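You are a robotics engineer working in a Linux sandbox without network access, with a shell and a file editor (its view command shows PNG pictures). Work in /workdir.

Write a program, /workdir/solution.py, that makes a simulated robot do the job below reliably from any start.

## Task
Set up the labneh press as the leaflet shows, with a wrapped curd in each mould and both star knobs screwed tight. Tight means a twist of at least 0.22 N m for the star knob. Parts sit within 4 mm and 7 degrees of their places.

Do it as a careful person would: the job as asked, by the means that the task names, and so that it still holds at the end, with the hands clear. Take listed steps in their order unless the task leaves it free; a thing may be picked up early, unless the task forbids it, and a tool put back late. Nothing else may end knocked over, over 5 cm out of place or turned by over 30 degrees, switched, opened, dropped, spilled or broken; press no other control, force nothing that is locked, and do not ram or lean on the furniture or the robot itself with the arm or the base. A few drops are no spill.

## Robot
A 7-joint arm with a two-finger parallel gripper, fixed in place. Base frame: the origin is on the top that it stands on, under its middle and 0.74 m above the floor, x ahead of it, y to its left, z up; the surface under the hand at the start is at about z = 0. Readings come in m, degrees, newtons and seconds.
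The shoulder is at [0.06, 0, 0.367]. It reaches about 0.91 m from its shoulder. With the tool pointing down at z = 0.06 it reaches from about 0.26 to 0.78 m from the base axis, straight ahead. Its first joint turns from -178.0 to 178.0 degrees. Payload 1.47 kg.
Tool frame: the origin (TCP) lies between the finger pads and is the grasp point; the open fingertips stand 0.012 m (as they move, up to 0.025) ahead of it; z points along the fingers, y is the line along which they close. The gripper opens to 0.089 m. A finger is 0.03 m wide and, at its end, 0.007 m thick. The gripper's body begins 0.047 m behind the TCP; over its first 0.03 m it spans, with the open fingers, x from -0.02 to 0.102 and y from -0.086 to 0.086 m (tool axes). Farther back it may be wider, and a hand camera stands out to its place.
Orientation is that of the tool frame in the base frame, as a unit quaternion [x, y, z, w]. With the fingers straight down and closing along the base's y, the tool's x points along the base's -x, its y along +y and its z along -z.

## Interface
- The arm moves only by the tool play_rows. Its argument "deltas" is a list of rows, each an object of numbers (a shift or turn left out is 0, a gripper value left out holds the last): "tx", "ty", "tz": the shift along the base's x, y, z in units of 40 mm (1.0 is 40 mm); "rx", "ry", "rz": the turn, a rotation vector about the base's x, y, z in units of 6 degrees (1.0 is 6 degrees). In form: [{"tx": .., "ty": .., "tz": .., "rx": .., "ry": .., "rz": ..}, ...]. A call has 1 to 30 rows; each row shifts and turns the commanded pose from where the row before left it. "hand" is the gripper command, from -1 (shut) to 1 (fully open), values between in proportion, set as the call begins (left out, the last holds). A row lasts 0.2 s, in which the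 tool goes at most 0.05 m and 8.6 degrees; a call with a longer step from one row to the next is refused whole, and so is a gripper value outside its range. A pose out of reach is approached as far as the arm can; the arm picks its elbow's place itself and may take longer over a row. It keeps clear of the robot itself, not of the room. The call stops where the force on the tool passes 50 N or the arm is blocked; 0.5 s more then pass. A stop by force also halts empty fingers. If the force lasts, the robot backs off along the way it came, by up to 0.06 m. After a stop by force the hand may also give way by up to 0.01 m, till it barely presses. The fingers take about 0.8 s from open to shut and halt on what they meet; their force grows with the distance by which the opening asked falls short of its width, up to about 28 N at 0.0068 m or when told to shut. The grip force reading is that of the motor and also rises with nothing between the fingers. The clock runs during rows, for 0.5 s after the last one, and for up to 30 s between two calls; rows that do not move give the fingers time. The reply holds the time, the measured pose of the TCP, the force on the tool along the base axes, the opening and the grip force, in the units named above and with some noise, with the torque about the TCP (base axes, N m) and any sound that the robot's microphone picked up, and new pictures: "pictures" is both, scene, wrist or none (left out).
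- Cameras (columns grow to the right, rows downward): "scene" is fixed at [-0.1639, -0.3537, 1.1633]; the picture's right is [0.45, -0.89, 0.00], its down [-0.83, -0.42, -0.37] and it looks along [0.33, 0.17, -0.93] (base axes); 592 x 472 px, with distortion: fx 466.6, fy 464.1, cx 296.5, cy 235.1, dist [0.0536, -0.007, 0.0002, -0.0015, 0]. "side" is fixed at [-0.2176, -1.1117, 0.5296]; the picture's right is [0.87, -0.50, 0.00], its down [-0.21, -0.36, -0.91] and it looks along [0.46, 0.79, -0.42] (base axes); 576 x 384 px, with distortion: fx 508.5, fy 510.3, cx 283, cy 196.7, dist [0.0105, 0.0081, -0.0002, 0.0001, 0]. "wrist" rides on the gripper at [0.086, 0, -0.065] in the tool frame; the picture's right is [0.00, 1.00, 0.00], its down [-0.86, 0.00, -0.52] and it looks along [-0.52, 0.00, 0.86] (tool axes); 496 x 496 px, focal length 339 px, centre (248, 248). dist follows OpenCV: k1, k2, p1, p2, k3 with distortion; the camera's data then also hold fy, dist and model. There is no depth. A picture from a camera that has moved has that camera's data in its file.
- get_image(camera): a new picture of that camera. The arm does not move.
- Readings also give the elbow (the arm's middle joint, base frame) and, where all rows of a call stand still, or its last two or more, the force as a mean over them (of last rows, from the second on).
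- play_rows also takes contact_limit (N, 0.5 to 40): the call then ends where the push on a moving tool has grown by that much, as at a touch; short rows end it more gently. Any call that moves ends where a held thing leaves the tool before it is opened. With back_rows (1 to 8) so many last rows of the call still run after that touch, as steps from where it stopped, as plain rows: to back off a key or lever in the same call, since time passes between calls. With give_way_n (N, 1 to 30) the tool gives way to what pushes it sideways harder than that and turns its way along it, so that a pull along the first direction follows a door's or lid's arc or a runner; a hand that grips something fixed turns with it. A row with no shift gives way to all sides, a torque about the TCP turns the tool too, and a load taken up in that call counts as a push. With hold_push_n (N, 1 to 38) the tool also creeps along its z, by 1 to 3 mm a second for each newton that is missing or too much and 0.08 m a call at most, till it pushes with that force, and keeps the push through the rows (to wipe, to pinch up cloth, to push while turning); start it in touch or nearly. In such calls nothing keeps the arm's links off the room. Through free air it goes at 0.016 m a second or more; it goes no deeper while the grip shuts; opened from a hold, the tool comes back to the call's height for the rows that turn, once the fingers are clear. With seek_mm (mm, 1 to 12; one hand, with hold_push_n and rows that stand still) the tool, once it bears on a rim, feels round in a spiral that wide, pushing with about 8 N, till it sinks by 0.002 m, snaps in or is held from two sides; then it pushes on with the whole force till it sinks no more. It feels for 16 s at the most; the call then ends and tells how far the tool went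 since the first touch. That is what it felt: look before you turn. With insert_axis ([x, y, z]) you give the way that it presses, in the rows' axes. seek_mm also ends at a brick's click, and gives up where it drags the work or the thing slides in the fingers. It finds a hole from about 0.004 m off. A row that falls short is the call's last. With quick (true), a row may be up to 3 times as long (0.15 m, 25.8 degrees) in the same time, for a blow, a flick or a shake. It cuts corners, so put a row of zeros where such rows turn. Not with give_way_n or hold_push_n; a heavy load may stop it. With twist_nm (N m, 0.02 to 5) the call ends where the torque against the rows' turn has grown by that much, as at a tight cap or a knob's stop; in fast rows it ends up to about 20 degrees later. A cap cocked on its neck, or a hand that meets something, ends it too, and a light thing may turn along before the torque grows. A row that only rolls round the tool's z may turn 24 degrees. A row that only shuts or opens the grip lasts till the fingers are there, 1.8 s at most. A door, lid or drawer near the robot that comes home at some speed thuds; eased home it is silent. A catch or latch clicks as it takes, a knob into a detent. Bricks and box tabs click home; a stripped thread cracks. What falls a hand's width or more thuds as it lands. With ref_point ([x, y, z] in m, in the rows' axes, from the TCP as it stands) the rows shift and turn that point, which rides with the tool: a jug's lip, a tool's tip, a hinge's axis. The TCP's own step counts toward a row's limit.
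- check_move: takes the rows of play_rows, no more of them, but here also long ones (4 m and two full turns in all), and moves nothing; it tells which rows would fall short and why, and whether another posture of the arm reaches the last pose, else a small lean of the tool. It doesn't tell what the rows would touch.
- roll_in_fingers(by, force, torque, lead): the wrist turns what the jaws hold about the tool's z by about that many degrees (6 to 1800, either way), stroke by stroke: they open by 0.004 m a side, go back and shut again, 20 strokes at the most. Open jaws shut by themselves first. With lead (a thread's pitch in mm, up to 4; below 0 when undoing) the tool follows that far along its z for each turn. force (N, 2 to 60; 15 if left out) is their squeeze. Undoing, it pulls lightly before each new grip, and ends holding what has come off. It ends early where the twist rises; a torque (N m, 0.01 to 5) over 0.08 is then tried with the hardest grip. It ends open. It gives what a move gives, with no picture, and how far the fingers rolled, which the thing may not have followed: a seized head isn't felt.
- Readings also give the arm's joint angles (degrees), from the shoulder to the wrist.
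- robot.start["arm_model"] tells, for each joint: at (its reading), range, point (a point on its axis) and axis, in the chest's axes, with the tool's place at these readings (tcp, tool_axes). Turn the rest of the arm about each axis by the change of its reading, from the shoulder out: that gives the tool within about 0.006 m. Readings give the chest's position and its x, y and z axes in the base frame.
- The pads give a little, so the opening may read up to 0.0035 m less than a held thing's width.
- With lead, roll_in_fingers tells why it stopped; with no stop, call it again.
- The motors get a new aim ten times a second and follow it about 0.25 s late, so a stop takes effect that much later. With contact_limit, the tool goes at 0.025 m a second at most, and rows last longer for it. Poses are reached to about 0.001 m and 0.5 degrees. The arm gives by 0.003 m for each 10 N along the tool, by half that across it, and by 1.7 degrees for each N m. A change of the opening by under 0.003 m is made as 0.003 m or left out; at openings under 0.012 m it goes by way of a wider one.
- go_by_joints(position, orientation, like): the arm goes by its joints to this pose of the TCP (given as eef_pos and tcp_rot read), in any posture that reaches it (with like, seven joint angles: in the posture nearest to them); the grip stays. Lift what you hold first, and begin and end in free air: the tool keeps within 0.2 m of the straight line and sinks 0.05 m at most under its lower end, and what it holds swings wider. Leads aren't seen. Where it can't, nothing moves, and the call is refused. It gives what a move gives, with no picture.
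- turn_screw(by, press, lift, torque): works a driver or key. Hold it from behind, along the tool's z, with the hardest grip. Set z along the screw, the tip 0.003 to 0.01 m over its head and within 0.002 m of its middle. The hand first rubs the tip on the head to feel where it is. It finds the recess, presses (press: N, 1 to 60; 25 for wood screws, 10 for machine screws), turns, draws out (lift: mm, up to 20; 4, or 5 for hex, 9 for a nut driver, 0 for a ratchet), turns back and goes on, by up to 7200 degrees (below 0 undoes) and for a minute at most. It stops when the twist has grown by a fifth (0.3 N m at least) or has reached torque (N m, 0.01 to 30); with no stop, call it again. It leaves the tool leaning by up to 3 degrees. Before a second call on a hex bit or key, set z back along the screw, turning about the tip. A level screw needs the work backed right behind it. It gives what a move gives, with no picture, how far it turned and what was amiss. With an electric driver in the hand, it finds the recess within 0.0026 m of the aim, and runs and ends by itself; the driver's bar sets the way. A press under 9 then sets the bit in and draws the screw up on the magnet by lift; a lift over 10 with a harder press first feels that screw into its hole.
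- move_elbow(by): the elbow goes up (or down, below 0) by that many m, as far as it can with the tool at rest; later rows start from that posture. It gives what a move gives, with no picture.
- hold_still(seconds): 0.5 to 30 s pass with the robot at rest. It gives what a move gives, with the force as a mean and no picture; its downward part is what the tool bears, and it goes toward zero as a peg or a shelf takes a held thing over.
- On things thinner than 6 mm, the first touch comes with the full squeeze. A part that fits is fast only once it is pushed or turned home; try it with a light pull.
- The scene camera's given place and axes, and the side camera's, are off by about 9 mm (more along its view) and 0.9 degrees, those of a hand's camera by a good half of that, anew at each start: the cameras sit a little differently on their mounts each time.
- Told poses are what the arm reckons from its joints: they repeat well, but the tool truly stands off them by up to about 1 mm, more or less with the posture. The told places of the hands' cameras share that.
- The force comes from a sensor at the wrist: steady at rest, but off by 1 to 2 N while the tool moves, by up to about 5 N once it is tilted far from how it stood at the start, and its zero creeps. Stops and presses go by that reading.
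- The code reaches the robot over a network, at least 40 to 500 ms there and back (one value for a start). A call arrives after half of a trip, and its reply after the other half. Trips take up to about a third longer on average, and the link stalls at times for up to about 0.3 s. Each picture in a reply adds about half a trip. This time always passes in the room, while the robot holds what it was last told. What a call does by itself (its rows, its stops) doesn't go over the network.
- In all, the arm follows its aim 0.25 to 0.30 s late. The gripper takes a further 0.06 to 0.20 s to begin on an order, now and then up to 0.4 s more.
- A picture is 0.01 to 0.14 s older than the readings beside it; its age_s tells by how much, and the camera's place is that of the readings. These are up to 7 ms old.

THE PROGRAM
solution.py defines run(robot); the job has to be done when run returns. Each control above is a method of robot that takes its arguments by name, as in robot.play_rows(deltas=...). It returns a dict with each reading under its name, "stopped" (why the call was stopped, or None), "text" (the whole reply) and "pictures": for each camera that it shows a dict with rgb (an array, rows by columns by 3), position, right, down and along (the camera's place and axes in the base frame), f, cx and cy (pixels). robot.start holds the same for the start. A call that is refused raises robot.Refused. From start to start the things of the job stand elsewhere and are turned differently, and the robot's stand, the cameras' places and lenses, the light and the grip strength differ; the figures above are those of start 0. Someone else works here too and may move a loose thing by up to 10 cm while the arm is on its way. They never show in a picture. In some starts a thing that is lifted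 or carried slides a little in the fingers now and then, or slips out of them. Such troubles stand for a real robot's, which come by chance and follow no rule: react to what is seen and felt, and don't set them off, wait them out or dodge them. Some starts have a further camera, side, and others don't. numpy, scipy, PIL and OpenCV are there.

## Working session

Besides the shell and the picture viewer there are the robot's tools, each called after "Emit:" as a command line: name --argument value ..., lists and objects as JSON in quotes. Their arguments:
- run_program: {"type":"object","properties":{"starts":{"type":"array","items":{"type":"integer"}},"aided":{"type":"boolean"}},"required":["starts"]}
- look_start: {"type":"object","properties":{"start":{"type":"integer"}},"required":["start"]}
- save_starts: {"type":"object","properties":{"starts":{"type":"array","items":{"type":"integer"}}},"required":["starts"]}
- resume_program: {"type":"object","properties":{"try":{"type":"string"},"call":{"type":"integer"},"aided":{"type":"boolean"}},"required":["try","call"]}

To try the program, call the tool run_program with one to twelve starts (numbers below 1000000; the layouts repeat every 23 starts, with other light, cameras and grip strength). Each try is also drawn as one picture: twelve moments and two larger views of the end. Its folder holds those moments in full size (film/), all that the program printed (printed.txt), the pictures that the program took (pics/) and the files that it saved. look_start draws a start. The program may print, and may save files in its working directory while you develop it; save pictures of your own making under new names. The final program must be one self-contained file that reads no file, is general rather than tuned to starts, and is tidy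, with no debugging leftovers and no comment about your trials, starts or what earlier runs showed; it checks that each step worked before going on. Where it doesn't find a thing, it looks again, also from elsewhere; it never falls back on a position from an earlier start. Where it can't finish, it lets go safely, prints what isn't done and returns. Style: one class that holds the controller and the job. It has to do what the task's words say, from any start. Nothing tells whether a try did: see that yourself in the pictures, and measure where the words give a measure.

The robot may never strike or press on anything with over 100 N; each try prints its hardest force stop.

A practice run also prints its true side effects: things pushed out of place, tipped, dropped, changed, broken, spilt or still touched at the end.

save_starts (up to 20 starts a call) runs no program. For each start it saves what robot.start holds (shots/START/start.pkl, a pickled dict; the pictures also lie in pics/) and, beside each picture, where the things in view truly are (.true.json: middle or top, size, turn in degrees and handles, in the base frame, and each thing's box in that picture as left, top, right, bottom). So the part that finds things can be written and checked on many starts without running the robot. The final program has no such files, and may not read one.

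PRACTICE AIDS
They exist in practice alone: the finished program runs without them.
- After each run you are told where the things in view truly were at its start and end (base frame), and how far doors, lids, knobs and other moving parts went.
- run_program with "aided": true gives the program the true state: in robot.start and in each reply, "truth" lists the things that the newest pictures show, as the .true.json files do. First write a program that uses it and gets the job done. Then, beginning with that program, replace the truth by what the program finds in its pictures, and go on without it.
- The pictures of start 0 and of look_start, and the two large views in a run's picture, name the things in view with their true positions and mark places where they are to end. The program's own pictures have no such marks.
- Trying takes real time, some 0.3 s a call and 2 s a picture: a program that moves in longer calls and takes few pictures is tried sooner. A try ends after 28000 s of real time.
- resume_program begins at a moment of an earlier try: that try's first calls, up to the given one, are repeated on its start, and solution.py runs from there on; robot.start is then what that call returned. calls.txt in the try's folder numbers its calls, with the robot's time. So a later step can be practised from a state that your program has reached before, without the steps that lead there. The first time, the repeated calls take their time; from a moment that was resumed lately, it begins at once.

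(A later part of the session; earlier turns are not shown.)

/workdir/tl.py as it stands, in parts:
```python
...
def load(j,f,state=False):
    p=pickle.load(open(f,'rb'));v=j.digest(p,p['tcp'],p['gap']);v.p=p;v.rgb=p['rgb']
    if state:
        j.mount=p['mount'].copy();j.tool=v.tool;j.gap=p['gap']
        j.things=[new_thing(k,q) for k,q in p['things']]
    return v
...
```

Emit:
run_program --starts '[200,201,202,203,204,205,206,207,208,209,210,211]'

```text
start 200: the program ran to its end; ended at 2196 s after 942 calls; force stops 0; side effects: none; picture: runs/037_start200/film.png
truly, at the start (base frame, m): press base middle [0.107, -0.191, 0.072], turned 2.0 degrees; whey tray middle [0.263, -0.009, 0.01], turned 179.0 degrees; press bar middle [0.309, 0.263, 0.009], turned -90.0 degrees; cheese mould middle [0.22, 0.506, 0.028], turned 167.0 degrees; wrapped curd middle [0.358, -0.469, 0.02], turned 44.0 degrees; wooden plunger middle [0.477, -0.083, 0.017], turned 51.0 degrees; thrust collar middle [0.382, -0.169, 0.005], turned 56.0 degrees; cheese mould middle [0.093, 0.262, 0.028], turned -95.0 degrees; wrapped curd middle [0.239, -0.307, 0.02], turned -16.0 degrees; wooden plunger middle [0.389, 0.134, 0.017], turned 142.0 degrees; thrust collar middle [0.241, -0.41, 0.005], turned -19.0 degrees; star knob middle [0.454, -0.194, 0.011], turned 37.0 degrees; star knob middle [0.499, -0.324, 0.011], turned -95.0 degrees; press leaflet middle [0.569, 0.364, 0.133], turned -92.0 degrees
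truly, at the end (base frame, m): press base middle [0.107, -0.191, 0.072], turned 2.0 degrees; whey tray middle [0.106, -0.191, 0.034], turned -178.0 degrees; press bar middle [0.107, -0.19, 0.116], turned -178.0 degrees; cheese mould middle [0.145, -0.19, 0.056], turned 48.0 degrees; wrapped curd middle [0.146, -0.189, 0.052], turned 44.0 degrees; wooden plunger middle [0.146, -0.19, 0.089], turned -4.0 degrees; thrust collar middle [0.206, -0.187, 0.129], turned 28.0 degrees; cheese mould middle [0.069, -0.192, 0.056], turned 131.0 degrees; wrapped curd middle [0.071, -0.192, 0.052], turned -14.0 degrees; wooden plunger middle [0.069, -0.193, 0.089], turned 25.0 degrees; thrust collar middle [0.007, -0.194, 0.13], turned -59.0 degrees; star knob middle [0.007, -0.194, 0.146], turned 122.0 degrees; star knob middle [0.207, -0.187, 0.145], turned -123.0 degrees; slate board middle [0.35, -0.315, 0.004], turned -90.0 degrees

start 201: the program ran to its end; ended at 2051 s after 832 calls; force stops 0; side effects: none; picture: runs/037_start201/film.png
truly, at the start (base frame, m): press base middle [0.123, -0.283, 0.072], turned 97.0 degrees; whey tray middle [0.203, 0.108, 0.01], turned -82.0 degrees; press bar middle [0.323, 0.183, 0.009], turned -87.0 degrees; cheese mould middle [0.137, 0.257, 0.028], turned -75.0 degrees; wrapped curd middle [0.454, -0.478, 0.02], turned -178.0 degrees; wooden plunger middle [0.37, 0.006, 0.017], turned -82.0 degrees; thrust collar middle [0.237, -0.502, 0.005], turned 72.0 degrees; cheese mould middle [0.456, -0.079, 0.028], turned 91.0 degrees; wrapped curd middle [0.407, -0.216, 0.02], turned 81.0 degrees; wooden plunger middle [0.394, 0.203, 0.017], turned -104.0 degrees; thrust collar middle [0.272, -0.234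, 0.005], turned 123.0 degrees; star knob middle [0.28, -0.6, 0.011], turned -133.0 degrees; star knob middle [0.161, -0.574, 0.011], turned -164.0 degrees; slate board middle [0.35, -0.415, 0.004], turned -90.0 degrees
truly, at the end (base frame, m): press base middle [0.123, -0.283, 0.072], turned 97.0 degrees; whey tray middle [0.122, -0.283, 0.034], turned 97.0 degrees; press bar middle [0.122, -0.283, 0.115], turned 97.0 degrees; cheese mould middle [0.118, -0.246, 0.056], turned 124.0 degrees; wrapped curd middle [0.12, -0.246, 0.052], turned 144.0 degrees; wooden plunger middle [0.119, -0.246, 0.089], turned -165.0 degrees; thrust collar middle [0.134, -0.382, 0.13], turned 65.0 degrees; cheese mould middle [0.127, -0.321, 0.056], turned 68.0 degrees; wrapped curd middle [0.129, -0.321, 0.052], turned 25.0 degrees; wooden plunger middle [0.127, -0.322, 0.089], turned 143.0 degrees; thrust collar middle [0.111, -0.184, 0.129], turned 98.0 degrees; star knob middle [0.135, -0.382, 0.146], turned -153.0 degrees; star knob middle [0.111, -0.183, 0.145], turned -166.0 degrees; slate board middle [0.35, -0.415, 0.004], turned -90.0 degrees

start 202: the program ran to its end; ended at 1524 s after 669 calls; force stops 0; side effects: none; picture: runs/037_start202/film.png
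truly, at the start (base frame, m): press base middle [0.102, -0.393, 0.072], turned 73.0 degrees; whey tray middle [0.315, -0.162, 0.01], turned 117.0 degrees; press bar middle [0.299, 0.088, 0.009], turned -93.0 degrees; cheese mould middle [0.382, 0.137, 0.028], turned -130.0 degrees; wrapped curd middle [0.247, -0.491, 0.02], turned 166.0 degrees; wooden plunger middle [0.486, -0.145, 0.017], turned -81.0 degrees; thrust collar middle [0.268, -0.419, 0.005], turned -131.0 degrees; cheese mould middle [0.223, 0.147, 0.028], turned -97.0 degrees; wrapped curd middle [0.256, -0.318, 0.02], turned -68.0 degrees; wooden plunger middle [0.156, 0.249, 0.017], turned -91.0 degrees; thrust collar middle [0.234, -0.755, 0.005], turned 27.0 degrees; star knob middle [0.221, -0.618, 0.011], turned -170.0 degrees; star knob middle [0.392, -0.708, 0.011], turned 29.0 degrees
truly, at the end (base frame, m): press base middle [0.102, -0.393, 0.072], turned 73.0 degrees; whey tray middle [0.102, -0.394, 0.034], turned 73.0 degrees; press bar middle [0.102, -0.394, 0.115], turned 72.0 degrees; cheese mould middle [0.091, -0.431, 0.056], turned 123.0 degrees; wrapped curd middle [0.09, -0.43, 0.052], turned 146.0 degrees; wooden plunger middle [0.091, -0.431, 0.089], turned 172.0 degrees; thrust collar middle [0.071, -0.489, 0.13], turned -159.0 degrees; cheese mould middle [0.113, -0.359, 0.056], turned 143.0 degrees; wrapped curd middle [0.114, -0.358, 0.052], turned -88.0 degrees; wooden plunger middle [0.113, -0.359, 0.089], turned 133.0 degrees; thrust collar middle [0.132, -0.298, 0.129], turned 28.0 degrees; star knob middle [0.072, -0.489, 0.146], turned -165.0 degrees; star knob middle [0.132, -0.298, 0.145], turned 107.0 degrees; slate board middle [0.35, -0.515, 0.004],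 turned -90.0 degrees

start 203: the program ran to its end; ended at 1291 s after 580 calls; force stops 0; side effects: none; picture: runs/037_start203/film.png
truly, at the start (base frame, m): press base middle [0.445, -0.13, 0.072], turned -12.0 degrees; whey tray middle [0.258, 0.036, 0.01], turned 6.0 degrees; press bar middle [0.294, 0.263, 0.009], turned -88.0 degrees; cheese mould middle [0.099, 0.348, 0.028], turned 17.0 degrees; wrapped curd middle [0.101, -0.412, 0.02], turned 157.0 degrees; wooden plunger middle [0.388, 0.277, 0.017], turned -83.0 degrees; thrust collar middle [0.231, -0.551, 0.005], turned -43.0 degrees; cheese mould middle [0.46, 0.047, 0.028], turned 177.0 degrees; wrapped curd middle [0.355, -0.437, 0.02], turned -162.0 degrees; wooden plunger middle [0.169, 0.229, 0.017], turned 73.0 degrees; thrust collar middle [0.103, -0.34, 0.005], turned -107.0 degrees; star knob middle [0.449, -0.363, 0.011], turned -4.0 degrees; star knob middle [0.184, -0.21, 0.011], turned 163.0 degrees; slate board middle [0.35, -0.315, 0.004], turned -90.0 degrees
truly, at the end (base frame, m): press base middle [0.445, -0.13, 0.072], turned -12.0 degrees; whey tray middle [0.445, -0.13, 0.034], turned -12.0 degrees; press bar middle [0.445, -0.13, 0.115], turned 168.0 degrees; cheese mould middle [0.409, -0.122, 0.056], turned -100.0 degrees; wooden plunger middle [0.409, -0.122, 0.089], turned -140.0 degrees; thrust collar middle [0.348, -0.11, 0.129], turned -12.0 degrees; cheese mould middle [0.483, -0.138, 0.056], turned 64.0 degrees; wrapped curd middle [0.483, -0.139, 0.052], turned -113.0 degrees; wooden plunger middle [0.483, -0.138, 0.089], turned 45.0 degrees; star knob middle [0.543, -0.15, 0.145], turned 172.0 degrees; star knob middle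 [0.347, -0.11, 0.145], turned 42.0 degrees; slate board middle [0.35, -0.315, 0.004], turned -90.0 degrees

start 204: the program ran to its end; ended at 1416 s after 656 calls; force stops 0; side effects: none; picture: runs/037_start204/film.png
truly, at the start (base frame, m): press base middle [0.143, -0.31, 0.072], turned 89.0 degrees; whey tray middle [0.185, -0.073, 0.01], turned -101.0 degrees; press bar middle [0.33, 0.06, 0.009], turned -88.0 degrees; cheese mould middle [0.393, 0.228, 0.028], turned 178.0 degrees; wrapped curd middle [0.24, -0.645, 0.02], turned -107.0 degrees; wooden plunger middle [0.17, 0.289, 0.017], turned 14.0 degrees; thrust collar middle [0.16, -0.654, 0.005], turned -137.0 degrees; cheese mould middle [0.418, -0.147, 0.028], turned -14.0 degrees; wrapped curd middle [0.291, -0.229, 0.02], turned -90.0 degrees; wooden plunger middle [0.241, 0.105, 0.017], turned -172.0 degrees; thrust collar middle [0.377, -0.332, 0.005], turned 44.0 degrees; star knob middle [0.373, -0.707, 0.011], turned 87.0 degrees; star knob middle [0.244, -0.497, 0.011], turned -159.0 degrees; press leaflet middle [0.563, 0.164, 0.133], turned -91.0 degrees
truly, at the end (base frame, m): press base middle [0.15, -0.313, 0.072], turned 85.0 degrees; whey tray middle [0.151, -0.312, 0.034], turned -95.0 degrees; press bar middle [0.15, -0.312, 0.116], turned 85.0 degrees; cheese mould middle [0.148, -0.351, 0.056], turned 99.0 degrees; wrapped curd middle [0.154, -0.274, 0.052], turned -114.0 degrees; wooden plunger middle [0.148, -0.351, 0.089], turned -156.0 degrees; thrust collar middle [0.158, -0.213, 0.129], turned -143.0 degrees; cheese mould middle [0.154, -0.275, 0.056], turned -79.0 degrees; wrapped curd middle [0.148, -0.349, 0.052], turned -125.0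 degrees; wooden plunger middle [0.154, -0.276, 0.089], turned 79.0 degrees; thrust collar middle [0.142, -0.412, 0.13], turned 8.0 degrees; star knob middle [0.142, -0.412, 0.146], turned -114.0 degrees; star knob middle [0.158, -0.213, 0.145], turned -165.0 degrees; slate board middle [0.35, -0.465, 0.004], turned -90.0 degrees

start 205: the program ran to its end; ended at 1857 s after 773 calls; force stops 0; side effects: none; picture: runs/037_start205/film.png
truly, at the start (base frame, m): press base middle [0.075, -0.336, 0.072], turned -3.0 degrees; whey tray middle [0.381, -0.329, 0.01], turned 0.0 degrees; press bar middle [0.305, 0.076, 0.009], turned -86.0 degrees; cheese mould middle [0.305, 0.278, 0.028], turned -53.0 degrees; wrapped curd middle [0.229, -0.166, 0.02], turned -170.0 degrees; wooden plunger middle [0.335, -0.098, 0.017], turned -25.0 degrees; thrust collar middle [0.457, -0.601, 0.005], turned 132.0 degrees; cheese mould middle [0.167, 0.009, 0.028], turned -81.0 degrees; wrapped curd middle [0.335, -0.733, 0.02], turned 13.0 degrees; wooden plunger middle [0.406, 0.164, 0.017], turned 93.0 degrees; thrust collar middle [0.247, -0.455, 0.005], turned 95.0 degrees; star knob middle [0.411, -0.737, 0.011], turned 97.0 degrees; star knob middle [0.091, -0.532, 0.011], turned 122.0 degrees; slate board middle [0.35, -0.515, 0.004], turned -90.0 degrees
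truly, at the end (base frame, m): press base middle [0.075, -0.336, 0.072], turned -3.0 degrees; whey tray middle [0.075, -0.337, 0.034], turned -3.0 degrees; press bar middle [0.075, -0.336, 0.115], turned 177.0 degrees; cheese mould middle [0.038, -0.334, 0.056], turned -147.0 degrees; wrapped curd middle [0.04, -0.334, 0.052], turned 143.0 degrees; wooden plunger middle [0.112, -0.34, 0.089], turned -89.0 degrees; thrust collar middle [0.175, -0.342, 0.129], turned 115.0 degrees; cheese mould middle [0.113, -0.34, 0.056], turned -116.0 degrees; wrapped curd middle [0.114, -0.339, 0.052], turned 23.0 degrees; wooden plunger middle [0.038, -0.334, 0.089], turned -45.0 degrees; thrust collar middle [-0.024, -0.33, 0.13], turned 60.0 degrees; star knob middle [-0.025, -0.33, 0.146], turned 6.0 degrees; star knob middle [0.175, -0.342, 0.145], turned -146.0 degrees; slate board middle [0.35, -0.515, 0.004], turned -90.0 degrees

start 206: the program ran to its end; ended at 1272 s after 602 calls; force stops 0; side effects: none; picture: runs/037_start206/film.png
truly, at the start (base frame, m): press base middle [0.198, -0.416, 0.072], turned -98.0 degrees; whey tray middle [0.427, -0.21, 0.01], turned -156.0 degrees; press bar middle [0.248, 0.093, 0.009], turned -115.0 degrees; cheese mould middle [0.311, 0.296, 0.028], turned -97.0 degrees; wrapped curd middle [0.35, -0.708, 0.02], turned -129.0 degrees; wooden plunger middle [0.41, 0.18, 0.017], turned -96.0 degrees; thrust collar middle [0.342, -0.365, 0.005], turned 98.0 degrees; cheese mould middle [0.175, -0.097, 0.028], turned -79.0 degrees; wrapped curd middle [0.444, -0.365, 0.02], turned -175.0 degrees; wooden plunger middle [0.374, -0.046, 0.017], turned -83.0 degrees; thrust collar middle [0.46, -0.475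, 0.005], turned -19.0 degrees; star knob middle [0.246, -0.599, 0.011], turned -47.0 degrees; star knob middle [0.257, -0.752, 0.011], turned -14.0 degrees; slate board middle [0.35, -0.515, 0.004], turned -90.0 degrees
truly, at the end (base frame, m): press base middle [0.197, -0.416, 0.072], turned -98.0 degrees; whey tray middle [0.197, -0.416, 0.034], turned 82.0 degrees; press bar middle [0.197, -0.416, 0.115], turned 82.0 degrees; cheese mould middle [0.203, -0.379, 0.056], turned 150.0 degrees; wrapped curd middle [0.192, -0.453, 0.052], turned -125.0 degrees; wooden plunger middle [0.203, -0.379, 0.089], turned 121.0 degrees; thrust collar middle [0.184, -0.515, 0.129], turned 59.0 degrees; cheese mould middle [0.192, -0.454, 0.056], turned -132.0 degrees; wrapped curd middle [0.202, -0.379, 0.052], turned 164.0 degrees; wooden plunger middle [0.193, -0.454, 0.089], turned -150.0 degrees; thrust collar middle [0.211, -0.317, 0.129], turned -42.0 degrees; star knob middle [0.183, -0.515, 0.145], turned 121.0 degrees; star knob middle [0.211, -0.317, 0.145], turned -157.0 degrees; slate board middle [0.35, -0.515, 0.004], turned -90.0 degrees

start 207: the program ran to its end; ended at 1389 s after 672 calls; force stops 0; side effects: none; picture: runs/037_start207/film.png
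truly, at the start (base frame, m): press base middle [0.124, -0.417, 0.072], turned -26.0 degrees; whey tray middle [0.382, 0.026, 0.01], turned 95.0 degrees; press bar middle [0.3, 0.07, 0.009], turned -90.0 degrees; cheese mould middle [0.192, 0.231, 0.028], turned 39.0 degrees; wrapped curd middle [0.196, -0.626, 0.02], turned 66.0 degrees; wooden plunger middle [0.183, -0.192, 0.017], turned 58.0 degrees; thrust collar middle [0.416, -0.339, 0.005], turned 146.0 degrees; cheese mould middle [0.21, 0.003, 0.028], turned -119.0 degrees; wrapped curd middle [0.313, -0.303, 0.02], turned -175.0 degrees; wooden plunger middle [0.396, 0.181, 0.017], turned 67.0 degrees; thrust collar middle [0.415, -0.398, 0.005], turned -118.0 degrees; star knob middle [0.06, -0.574, 0.011], turned 77.0 degrees; star knob middle [0.437, -0.689, 0.011], turned -144.0 degrees; slate board middle [0.35, -0.515, 0.004], turned -90.0 degrees
truly, at the end (base frame, m): press base middle [0.124, -0.416, 0.072], turned -26.0 degrees; whey tray middle [0.124, -0.417, 0.034], turned 154.0 degrees; press bar middle [0.124, -0.416, 0.115], turned 154.0 degrees; cheese mould middle [0.089, -0.4, 0.056], turned -33.0 degrees; wrapped curd middle [0.087, -0.4, 0.052], turned 57.0 degrees; wooden plunger middle [0.089, -0.4, 0.089], turned 32.0 degrees; thrust collar middle [0.034, -0.373, 0.13], turned -122.0 degrees; cheese mould middle [0.158, -0.434, 0.056], turned 35.0 degrees; wrapped curd middle [0.158, -0.433, 0.052], turned 160.0 degrees; wooden plunger middle [0.158, -0.434, 0.089], turned -35.0 degrees; thrust collar middle [0.214, -0.46, 0.129], turned -114.0 degrees; star knob middle [0.214, -0.46, 0.145], turned 46.0 degrees; star knob middle [0.034, -0.372, 0.146], turned 135.0 degrees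; slate board middle [0.35, -0.515, 0.004], turned -90.0 degrees

start 208: the program ran to its end; ended at 1816 s after 841 calls; force stops 0; side effects: none; picture: runs/037_start208/film.png
truly, at the start (base frame, m): press base middle [0.187, -0.199, 0.072], turned -96.0 degrees; whey tray middle [0.214, 0.09, 0.01], turned -93.0 degrees; press bar middle [0.302, 0.269, 0.009], turned -91.0 degrees; cheese mould middle [0.201, 0.423, 0.028], turned -165.0 degrees; wrapped curd middle [0.336, -0.022, 0.02], turned -67.0 degrees; wooden plunger middle [0.309, 0.079, 0.017], turned -163.0 degrees; thrust collar middle [0.3, -0.178, 0.005], turned 166.0 degrees; cheese mould middle [0.401, 0.145, 0.028], turned -26.0 degrees; wrapped curd middle [0.333, -0.44, 0.026], turned -129.0 degrees; wooden plunger middle [0.454, -0.004, 0.017], turned -169.0 degrees; thrust collar middle [0.389, -0.132, 0.005], turned -56.0 degrees; star knob middle [0.22, -0.552, 0.011], turned 32.0 degrees; star knob middle [0.091, -0.461, 0.011], turned -10.0 degrees; press leaflet middle [0.565, 0.362, 0.133], turned -92.0 degrees
truly, at the end (base frame, m): press base middle [0.187, -0.199, 0.072], turned -97.0 degrees; whey tray middle [0.188, -0.199, 0.034], turned 84.0 degrees; press bar middle [0.187, -0.2, 0.115], turned 83.0 degrees; cheese mould middle [0.191, -0.162, 0.056], turned 70.0 degrees; wrapped curd middle [0.19, -0.162, 0.052], turned -119.0 degrees; wooden plunger middle [0.184, -0.237, 0.089], turned 129.0 degrees; thrust collar middle [0.175, -0.299, 0.129], turned 127.0 degrees; cheese mould middle [0.184, -0.237, 0.056], turned -123.0 degrees; wrapped curd middle [0.185, -0.237, 0.052], turned -140.0 degrees; wooden plunger middle [0.192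, -0.162, 0.089], turned 140.0 degrees; thrust collar middle [0.198, -0.1, 0.129], turned -82.0 degrees; star knob middle [0.198, -0.1, 0.145], turned -158.0 degrees; star knob middle [0.176, -0.298, 0.145], turned -172.0 degrees; slate board middle [0.36, -0.354, 0.004], turned -84.0 degrees

start 209: the program ran to its end; ended at 2155 s after 970 calls; force stops 0; side effects: none; picture: runs/037_start209/film.png
truly, at the start (base frame, m): press base middle [0.126, -0.252, 0.072], turned -43.0 degrees; whey tray middle [0.444, -0.229, 0.01], turned 172.0 degrees; press bar middle [0.35, 0.325, 0.009], turned 64.0 degrees; cheese mould middle [0.157, 0.265, 0.028], turned -116.0 degrees; wrapped curd middle [0.289, -0.533, 0.02], turned -95.0 degrees; wooden plunger middle [0.317, -0.013, 0.017], turned 165.0 degrees; thrust collar middle [0.182, -0.456, 0.005], turned -60.0 degrees; cheese mould middle [0.411, -0.081, 0.028], turned -36.0 degrees; wrapped curd middle [0.433, -0.514, 0.02], turned -179.0 degrees; wooden plunger middle [0.401, 0.102, 0.017], turned -55.0 degrees; thrust collar middle [0.425, -0.401, 0.005], turned -83.0 degrees; star knob middle [0.435, -0.62, 0.011], turned -114.0 degrees; star knob middle [0.256, -0.455, 0.011], turned -152.0 degrees; slate board middle [0.35, -0.415, 0.004], turned -90.0 degrees
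truly, at the end (base frame, m): press base middle [0.126, -0.252, 0.072], turned -43.0 degrees; whey tray middle [0.126, -0.252, 0.034], turned 136.0 degrees; press bar middle [0.127, -0.252, 0.115], turned -44.0 degrees; cheese mould middle [0.099, -0.226, 0.056], turned 92.0 degrees; wrapped curd middle [0.101, -0.226, 0.052], turned -109.0 degrees; wooden plunger middle [0.153, -0.278, 0.089], turned 92.0 degrees; thrust collar middle [0.2, -0.321, 0.129], turned -58.0 degrees; cheese mould middle [0.153, -0.278, 0.056], turned -110.0 degrees; wrapped curd middle [0.152, -0.278, 0.052], turned 167.0 degrees; wooden plunger middle [0.099, -0.227, 0.089], turned 172.0 degrees; thrust collar middle [0.054, -0.183, 0.129], turned -164.0 degrees; star knob middle [0.199, -0.32, 0.145], turned 62.0 degrees; star knob middle [0.053, -0.183, 0.145], turned -20.0 degrees; slate board middle [0.35, -0.415, 0.004], turned -90.0 degrees

start 210: the program ran to its end; ended at 1958 s after 831 calls; force stops 0; side effects: none; picture: runs/037_start210/film.png
truly, at the start (base frame, m): press base middle [0.231, 0.098, 0.072], turned -68.0 degrees; whey tray middle [0.509, 0.025, 0.01], turned -56.0 degrees; press bar middle [0.618, 0.433, 0.009], turned 38.0 degrees; cheese mould middle [0.756, 0.311, 0.028], turned -26.0 degrees; wrapped curd middle [0.419, -0.282, 0.02], turned -102.0 degrees; wooden plunger middle [0.584, 0.216, 0.017], turned -45.0 degrees; thrust collar middle [0.412, -0.18, 0.005], turned -128.0 degrees; cheese mould middle [0.477, 0.23, 0.028], turned 115.0 degrees; wrapped curd middle [0.242, -0.236, 0.025], turned 47.0 degrees; wooden plunger middle [0.702, 0.179, 0.017], turned -56.0 degrees; thrust collar middle [0.357,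 -0.249, 0.005], turned -72.0 degrees; star knob middle [0.45, -0.104, 0.011], turned 26.0 degrees; star knob middle [0.007, -0.194, 0.011], turned -91.0 degrees
truly, at the end (base frame, m): press base middle [0.23, 0.098, 0.072], turned -67.0 degrees; whey tray middle [0.23, 0.098, 0.034], turned 113.0 degrees; press bar middle [0.229, 0.098, 0.115], turned 112.0 degrees; cheese mould middle [0.244, 0.064, 0.056], turned -78.0 degrees; wrapped curd middle [0.215, 0.131, 0.052], turned -3.0 degrees; wooden plunger middle [0.215, 0.131, 0.089], turned -23.0 degrees; thrust collar middle [0.191, 0.19, 0.129], turned -46.0 degrees; cheese mould middle [0.216, 0.132, 0.056], turned 154.0 degrees; wrapped curd middle [0.243, 0.065, 0.052], turned 96.0 degrees; wooden plunger middle [0.244, 0.064, 0.089], turned -49.0 degrees; thrust collar middle [0.268, 0.005, 0.129], turned -12.0 degrees; star knob middle [0.268, 0.006, 0.145], turned -175.0 degrees; star knob middle [0.191, 0.19, 0.145], turned -14.0 degrees; slate board middle [0.213, -0.178, 0.004], turned -126.0 degrees

start 211: the program ran to its end; ended at 1226 s after 583 calls; force stops 0; side effects: none; picture: runs/037_start211/film.png
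truly, at the start (base frame, m): press base middle [0.134, -0.311, 0.072], turned 159.0 degrees; whey tray middle [0.517, -0.147, 0.01], turned 13.0 degrees; press bar middle [0.3, 0.186, 0.009], turned -89.0 degrees; cheese mould middle [0.163, 0.351, 0.028], turned -13.0 degrees; wrapped curd middle [0.367, -0.207, 0.02], turned 91.0 degrees; wooden plunger middle [0.204, -0.145, 0.017], turned 103.0 degrees; thrust collar middle [0.311, -0.549, 0.005], turned 150.0 degrees; cheese mould middle [0.214, 0.085, 0.028], turned -18.0 degrees; wrapped curd middle [0.343, -0.475, 0.028], turned -121.0 degrees; wooden plunger middle [0.322, -0.013, 0.017], turned 96.0 degrees; thrust collar middle [0.54, -0.415, 0.005], turned 148.0 degrees; star knob middle [0.448, -0.329, 0.011], turned -25.0 degrees; star knob middle [0.214, -0.632, 0.011], turned 18.0 degrees; slate board middle [0.356, -0.408, 0.004], turned -83.0 degrees
truly, at the end (base frame, m): press base middle [0.134, -0.31, 0.072], turned 159.0 degrees; whey tray middle [0.134, -0.311, 0.034], turned -21.0 degrees; press bar middle [0.134, -0.311, 0.115], turned 159.0 degrees; cheese mould middle [0.097, -0.298, 0.056], turned -152.0 degrees; wrapped curd middle [0.096, -0.298, 0.052], turned 43.0 degrees; wooden plunger middle [0.098, -0.298, 0.089], turned 67.0 degrees; thrust collar middle [0.227, -0.346, 0.13], turned 141.0 degrees; cheese mould middle [0.169, -0.325, 0.056], turned -100.0 degrees; wrapped curd middle [0.168, -0.326, 0.052], turned -128.0 degrees; wooden plunger middle [0.169, -0.326, 0.089], turned 30.0 degrees; thrust collar middle [0.04, -0.275, 0.129], turned 98.0 degrees; star knob middle [0.227, -0.346, 0.146], turned -19.0 degrees; star knob middle [0.041, -0.275, 0.145], turned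 57.0 degrees; slate board middle [0.356, -0.408, 0.004], turned -83.0 degrees
```

```bash
cd /workdir; cat runs/037_start*/printed.txt; ls runs/037_start204 runs/037_start204/pics | head -20; head -c 1500 runs/037_start204/calls.txt; echo; grep -n roll_in runs/037_start204/calls.txt | tail -32 | cut -c1-220
```

```text
runs/037_start204:
calls.txt
film
film.png
pics
printed.txt
solution.py

runs/037_start204/pics:
000_scene.json
000_scene.png
000_side.json
000_side.png
000_wrist.json
000_wrist.png
008_wrist.json
008_wrist.png
012_wrist.json
012_wrist.png
015_wrist.json
1 0.1 s check_move
2 6.0 s play_rows
3 6.2 s check_move
4 12.4 s play_rows
5 13.9 s play_rows
6 14.8 s play_rows
7 15.0 s check_move
8 18.5 s play_rows
9 19.4 s play_rows
10 19.6 s check_move
11 23.1 s play_rows
12 23.9 s play_rows
13 24.2 s check_move
14 27.7 s play_rows
15 28.6 s play_rows
16 28.8 s check_move
17 32.3 s play_rows
18 33.1 s play_rows
19 33.4 s check_move
20 35.8 s play_rows
21 36.7 s play_rows
22 37.1 s check_move
23 40.3 s play_rows
24 41.2 s play_rows
25 41.4 s check_move
26 44.6 s play_rows
27 45.4 s play_rows
28 45.7 s check_move
29 48.7 s play_rows
30 49.6 s play_rows
31 51.2 s check_move
32 58.5 s play_rows
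33 59.4 s play_rows
34 59.6 s check_move
35 63.5 s play_rows
36 64.4 s play_rows
37 64.6 s check_move
38 70.0 s play_rows
39 70.9 s play_rows
40 71.2 s check_move
41 74.1 s play_rows
42 75.0 s play_rows
43 75.2 s check_move
44 79.7 s play_rows
45 80.6 s play_rows
46 80.8 s check_move
47 83.7 s play_rows
48 84.5 s play_rows
49 84.8 s check_move
50 89.5 s play_rows
51 90.4 s play_rows
52 90.7 s check_move
53 93.5 s play_rows
54 94.4 s play_rows
55 110.0 s check_move
56 114.0 s play_rows
57 115.4 s go_by_joints
58 116.5 s play_rows
59 116.8 s check_move
60 121.8 s play_rows
61 123.4 s play_rows
62 124.3 s play_rows
63 125.9 s play_rows
64 129.6 s play_rows
65 130.8 s play_rows
66 131.7 s play_rows
67 135.1 s play_rows
68 136.2 s check_move
69 141.0 s play_rows
70 141.9 s play_rows
71 143.7 s play_rows
72 145.2 s play_rows
73 146.6 s play_rows
74 148.8 
352:352 664.5 s roll_in_fingers
360:360 684.0 s roll_in_fingers
368:368 703.3 s roll_in_fingers
374:374 719.7 s roll_in_fingers
380:380 736.5 s roll_in_fingers
388:388 756.2 s roll_in_fingers
396:396 775.7 s roll_in_fingers
404:404 795.6 s roll_in_fingers
410:410 812.2 s roll_in_fingers
442:442 882.3 s roll_in_fingers
450:450 899.7 s roll_in_fingers
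456:456 915.1 s roll_in_fingers
464:464 940.7 s roll_in_fingers
506:506 1049.7 s roll_in_fingers
512:512 1064.0 s roll_in_fingers
518:518 1079.4 s roll_in_fingers
526:526 1097.8 s roll_in_fingers
534:534 1116.3 s roll_in_fingers
541:541 1133.2 s roll_in_fingers
547:547 1148.5 s roll_in_fingers
553:553 1164.2 s roll_in_fingers
559:559 1179.6 s roll_in_fingers
567:567 1197.2 s roll_in_fingers
574:574 1214.2 s roll_in_fingers
582:582 1232.8 s roll_in_fingers
588:588 1248.1 s roll_in_fingers
596:596 1266.3 s roll_in_fingers
603:603 1288.3 s roll_in_fingers
615:615 1320.0 s roll_in_fingers
625:625 1348.7 s roll_in_fingers
633:633 1375.8 s roll_in_fingers
644:644 1408.9 s roll_in_fingers
```

View /workdir/runs/037_start204/film.png

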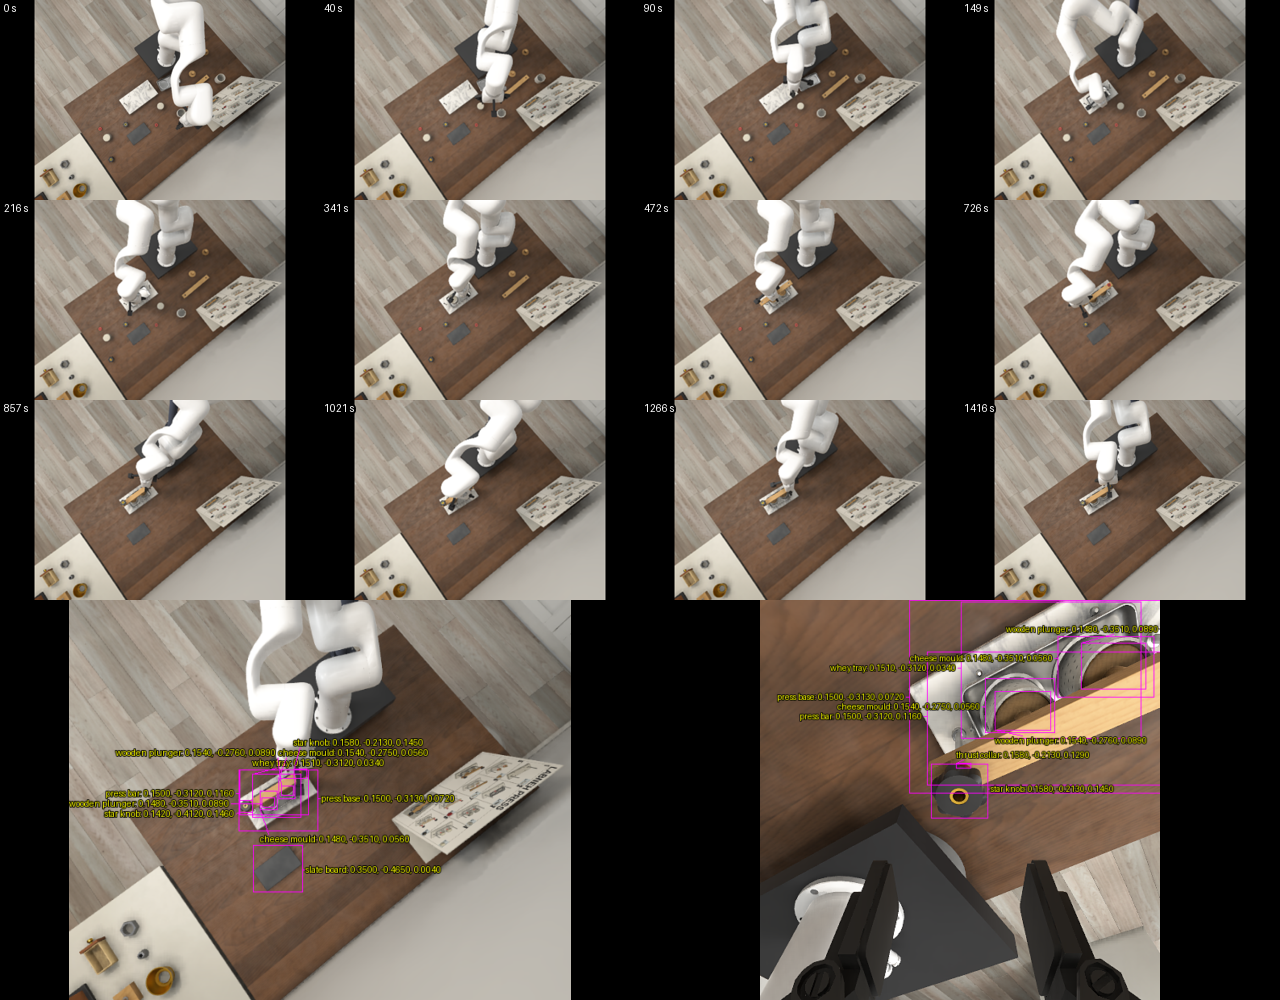

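```bash
cd /workdir && cat runs/037_start204/pics/008_wrist.json | head -c 900; echo; python3 - <<'EOF'
import json,glob,numpy as np
for f in sorted(glob.glob('/workdir/runs/037_start204/pics/*_wrist.json')):
    n=int(f.split('/')[-1][:3]); d=json.load(open(f))
    p=np.array(d['position']); r,dn,al=(np.array(d[k]) for k in('right','down','along'))
    x=-.856*dn-.517*al; z=-.517*dn+.856*al
    t=p-.086*x+.065*z
    if t[2]<.23 and t[2]>.16 and np.hypot(t[0]-.15,t[1]+.21)<.03: print(n,t.round(4),round(np.degrees(np.arctan2(x[1],x[0]))))
EOF
grep -n 'roll\|^knob' runs/032_start158/log.txt | sed -E 's/ +/ /g' | cut -c1-250 | sed -n '20,50p'
```

```text
{"position": [0.1489, 0.5098, 0.503], "right": [0.985, -0.1728, 0.002], "down": [-0.172, -0.9814, -0.0856], "along": [0.0167, 0.0839, -0.9963], "f": 338.7, "cx": 248.0, "cy": 248.0, "age_s": 0.047}
340 [ 0.1427 -0.2098  0.1899] -75
347 [ 0.1429 -0.2104  0.1995] -76
484 [ 0.1434 -0.2089  0.1947] -76
491 [ 0.1431 -0.2093  0.2042] -76
496 [ 0.1425 -0.2108  0.2028] -136
498 [ 0.1433 -0.2112  0.2022] -16
503 [ 0.1432 -0.2097  0.1706] -16
505 [ 0.1431 -0.2095  0.1704] -15
511 [ 0.142  -0.2106  0.1701] -136
514 [ 0.1428 -0.2109  0.1703] -16
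518 [ 0.1425 -0.2098  0.1699] -136
520 [ 0.1429 -0.2086  0.1689] -16
534 [ 0.1478 -0.2124  0.1979] -136
536 [ 0.1479 -0.212   0.1987] -16
564 [ 0.1577 -0.2129  0.1988] -119
566 [ 0.1584 -0.2126  0.1988] 1
571 [ 0.1585 -0.2124  0.1684] 2
573 [ 0.1585 -0.2124  0.1684] 2
577 [ 0.1577 -0.2136  0.1687] -119
579 [ 0.1582 -0.2126  0.1686] 1
584 [ 0.1575 -0.2129  0.1682] -119
586 [ 0.1584 -0.2127  0.1677] 2
592 [ 0.1576 -0.2127  0.1671] -119
594 [ 0.1582 -0.212   0.1676] 1
600 [ 0.1576 -0.2132  0.1664] -119
602 [ 0.1575 -0.2124  0.1662] 1
607 [ 0.1578 -0.2128  0.1662] -118
610 [ 0.1581 -0.2124  0.1663] 1
614 [ 0.1579 -0.2125  0.166 ] -119
616 [ 0.1587 -0.2121  0.166 ] 1
620 [ 0.158  -0.213   0.1658] -118
622 [ 0.1586 -0.2126  0.1658] 1
626 [ 0.1578 -0.2134  0.1652] -118
628 [ 0.1579 -0.2125  0.1655] 1
635 [ 0.1581 -0.2127  0.1647] -118
637 [ 0.1579 -0.2126  0.1646] 2
642 [ 0.1577 -0.2129  0.1643] -118
644 [ 0.1585 -0.2127  0.1643] 1
650 [ 0.158  -0.2127  0.1644] -119
652 [ 0.1582 -0.2126  0.1639] 1
656 [ 0.1577 -0.2131  0.1635] -118
658 [ 0.158  -0.2121  0.1632] 1
665 [ 0.1576 -0.2134  0.1624] -118
667 [ 0.1577 -0.2128  0.1621] 1
675 [ 0.1576 -0.2124  0.1942] -135
677 [ 0.1583 -0.2118  0.1939] -16
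707 [ 0.1578 -0.2131  0.1937] -135
709 [ 0.1583 -0.2127  0.1934] -16
656: #446 t1008 roll0 {'by': 180, 'force': 25, 'torque': 0.34, 'lead': 1.25} [0.1403, -0.4101, 0.1673] F [-0.3, 0.6, 0.3] g 0.0536 0.2 q [-28, 10, -50, 139, 13, 36, 96] {'fingers roll': 180.0, 'strokes': 2}
663:knob knob [ 0.1404 -0.41 0.1359] yaw -5.0 tilt 0.0 q 0.56 err [-0.6 -0. -0.1] true tilt 0 yaw 85.0
703:knob knob [ 0.1434 -0.2097 0.1412] yaw -15.6 tilt 0.0 q 0.56 err [-0.6 0.3 0.2] true tilt 0 yaw -165.0
707: #477 t1096 roll0 {'by': 180, 'force': 25, 'torque': 0.34, 'lead': 1.25} [0.143, -0.2099, 0.1711] F [-0.4, 0.5, 0.5] g 0.0533 0.0 q [-56, -36, -18, 176, -16, 40, -102] {'fingers roll': 180.0, 'strokes': 3}
714:knob knob [ 0.1434 -0.2096 0.1409] yaw 164.1 tilt 0.0 q 0.49 err [-0.6 0.4 0.9] true tilt 0 yaw 14.0
718: #485 t1122 roll0 {'by': 180, 'force': 25, 'torque': 0.34, 'lead': 1.25} [0.1602, -0.2204, 0.1805] F [-1.2, 7.9, -8.2] g 0.036 22.5 q [-111, -50, 56, 171, 53, 55, 31] {'stopped': 'the arm was blocked; the commanded pose is now the measured one', 
730:knob knob [ 0.1653 -0.2143 0.14 ] yaw 56.6 tilt 0.0 q 0.58 err [ 0.3 0.7 -0. ] true tilt 0 yaw -153.0
735: #501 t1163 roll0 {'by': 180, 'force': 25, 'torque': 0.34, 'lead': 1.25} [0.165, -0.2144, 0.17] F [-0.3, 0.7, 0.2] g 0.0533 0.0 q [-66, -31, 3, 174, 2, 36, 58] {'stops so far': 2, 'fingers roll': 180.0, 'strokes': 2}
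742:knob knob [ 0.1651 -0.2144 0.1396] yaw -123.5 tilt 0.0 q 0.56 err [0.1 0.6 0.6] true tilt 0 yaw 27.0
744: #507 t1182 roll0 {'by': 180, 'force': 25, 'torque': 0.34, 'lead': 1.25} [0.1652, -0.2142, 0.1695] F [-0.4, 0.7, 0.1] g 0.0533 0.0 q [-63, -30, -1, 174, -1, 36, 61] {'stops so far': 2, 'fingers roll': 180.0, 'strokes': 2}
751:knob knob [ 0.1653 -0.2143 0.1387] yaw 56.4 tilt 0.0 q 0.55 err [ 0.3 0.7 -0.3] true tilt 0 yaw -154.0
755: #515 t1204 roll0 {'by': 180, 'force': 25, 'torque': 0.34, 'lead': 1.25} [0.1652, -0.2145, 0.1687] F [-0.3, 0.9, 0.3] g 0.0536 0.1 q [-62, -30, -2, 174, -2, 36, 61] {'stops so far': 2, 'fingers roll': 180.0, 'strokes': 2}
762:knob knob [ 0.1652 -0.2144 0.138 ] yaw -123.5 tilt 0.0 q 0.54 err [0.2 0.6 0. ] true tilt 0 yaw 27.0
764: #521 t1223 roll0 {'by': 180, 'force': 25, 'torque': 0.34, 'lead': 1.25} [0.1653, -0.2144, 0.1685] F [-0.3, 0.7, 0.2] g 0.0536 0.0 q [-62, -30, -3, 174, -3, 36, 62] {'stops so far': 2, 'fingers roll': 180.0, 'strokes': 2}
771:knob knob [ 0.1652 -0.2144 0.1374] yaw 56.6 tilt 0.0 q 0.54 err [0.2 0.6 0.4] true tilt 0 yaw -153.0
773: #527 t1242 roll0 {'by': 180, 'force': 25, 'torque': 0.34, 'lead': 1.25} [0.1647, -0.2147, 0.1681] F [-0.1, 0.7, 0.3] g 0.0536 0.1 q [-61, -30, -4, 174, -3, 36, 61] {'stops so far': 2, 'fingers roll': 180.0, 'strokes': 2}
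780:knob knob [ 0.1649 -0.2144 0.1369] yaw -123.3 tilt 0.0 q 0.57 err [-0.1 0.6 -0.1] true tilt 0 yaw 27.0
784: #535 t1264 roll0 {'by': 180, 'force': 25, 'torque': 0.34, 'lead': 1.25} [0.1653, -0.2139, 0.1676] F [-0.4, 0.9, -0.2] g 0.0524 0.0 q [-61, -30, -4, 174, -3, 36, 61] {'stops so far': 2, 'fingers roll': 180.0, 'strokes': 2}
791:knob knob [ 0.1652 -0.2142 0.1362] yaw 56.6 tilt 0.0 q 0.56 err [0.2 0.8 0.2] true tilt 0 yaw -153.0
793: #541 t1284 roll0 {'by': 180, 'force': 25, 'torque': 0.34, 'lead': 1.25} [0.1648, -0.2146, 0.1662] F [-0.1, 1.0, 0.0] g 0.0536 0.1 q [-61, -29, -4, 174, -4, 35, 62] {'stops so far': 2, 'fingers roll': 180.0, 'strokes': 2}
800:knob knob [ 0.165 -0.2143 0.1356] yaw -123.2 tilt 0.0 q 0.55 err [-0. 0.7 -0.4] true tilt 0 yaw 27.0
804: #549 t1306 roll0 {'by': 180, 'force': 25, 'torque': 0.34, 'lead': 1.25} [0.1652, -0.2139, 0.1659] F [-0.2, 0.9, 0.3] g 0.0536 0.0 q [-60, -30, -5, 174, -4, 35, 62] {'stops so far': 2, 'fingers roll': 180.0, 'strokes': 2}
811:knob knob [ 0.1651 -0.2142 0.135 ] yaw 57.0 tilt 0.0 q 0.55 err [0.1 0.8 0. ] true tilt 0 yaw -153.0
814: #556 t1326 roll0 {'by': 180, 'force': 25, 'torque': 0.34, 'lead': 1.25} [0.165, -0.2144, 0.1656] F [-0.5, 0.5, 0.0] g 0.0536 0.1 q [-60, -29, -5, 174, -4, 35, 62] {'stops so far': 2, 'fingers roll': 180.0, 'strokes': 2}
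821:knob knob [ 0.1651 -0.2142 0.1344] yaw -123.0 tilt 0.0 q 0.55 err [0.1 0.8 0.4] true tilt 0 yaw 27.0
832:knob knob [ 0.1652 -0.2142 0.1343] yaw -122.8 tilt 0.0 q 0.58 err [0.2 0.8 0.3] true tilt 0 yaw 27.0
837: #575 t1369 roll0 {'by': 120, 'force': 25, 'torque': 0.34, 'lead': 1.25} [0.1652, -0.2146, 0.1645] F [-0.8, 0.8, 0.0] g 0.0533 0.1 q [-56, -29, -11, 174, -9, 35, 5] {'stops so far': 2, 'fingers roll': 120.0, 'strokes': 2}
844:knob knob [ 0.165 -0.2143 0.1341] yaw 116.6 tilt 0.0 q 0.47 err [-0. 0.7 0.1] true tilt 0 yaw -93.0
846: #581 t1394 roll0 {'by': 120, 'force': 25, 'torque': 0.34, 'lead': 1.25} [0.1652, -0.2144, 0.1643] F [-0.8, 0.6, 0.1] g 0.0536 0.0 q [-51, -30, -17, 174, -15, 35, -15] {'stopped': 'the twist at the wrist rose to the torque asked for', 'stops so f
855:knob knob [ 0.1416 -0.4128 0.1357] yaw -10.7 tilt 0.0 q 0.59 err [-0.4 0.2 -0.3] true tilt 0 yaw 79.0
858: #591 t1426 roll0 {'by': 180, 'force': 25, 'torque': 0.34, 'lead': 1.25} [0.1416, -0.413, 0.1657] F [-0.5, 0.4, -0.2] g 0.0524 0.1 q [-39, 9, -40, 139, 10, 35, 104] {'stops so far': 2, 'fingers roll': 180.0, 'strokes': 2}
```

```bash
cd /workdir && cmp solution.py old/final1.py && echo same && wc -l solution.py && ls && ls runs 2>/dev/null | tail -30
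```

```text
same
1598 solution.py
__pycache__
a.py
b.py
ba.py
base.py
build.sh
dev.py
devrun.py
drops.py
e1.py
e2.py
e3.py
ed.py
ev.sh
exp.py
fit0.py
fit0_told.py
full.py
geo.py
grips.py
grips2.py
he19.npy
kin.py
lay.py
lefts.py
lg.sh
mkstate.py
mont.py
mount19.npy
moved.py
old
opt.py
p1_geo.py
p2_see.py
p3_move.py
p4_job.py
pics
quick.py
res.py
rolls.py
rolls2.py
runs
shots
slips.py
solution.py
spikes.py
start0
state.py
stress.py
strip.py
sum.sh
t1.py
t_knob.py
t_knob2.py
t_opts.py
t_see.py
t_study.py
tl.py
truth.py
x_grip.py
xs.py
034_start179
034_start182
035_start162
035_start163
035_start177
035_start178
036_start183
036_start184
036_start187
036_start188
036_start189
036_start190
036_start191
036_start192
036_start193
036_start195
036_start198
036_start199
037_start200
037_start201
037_start202
037_start203
037_start204
037_start205
037_start206
037_start207
037_start208
037_start209
037_start210
037_start211
```

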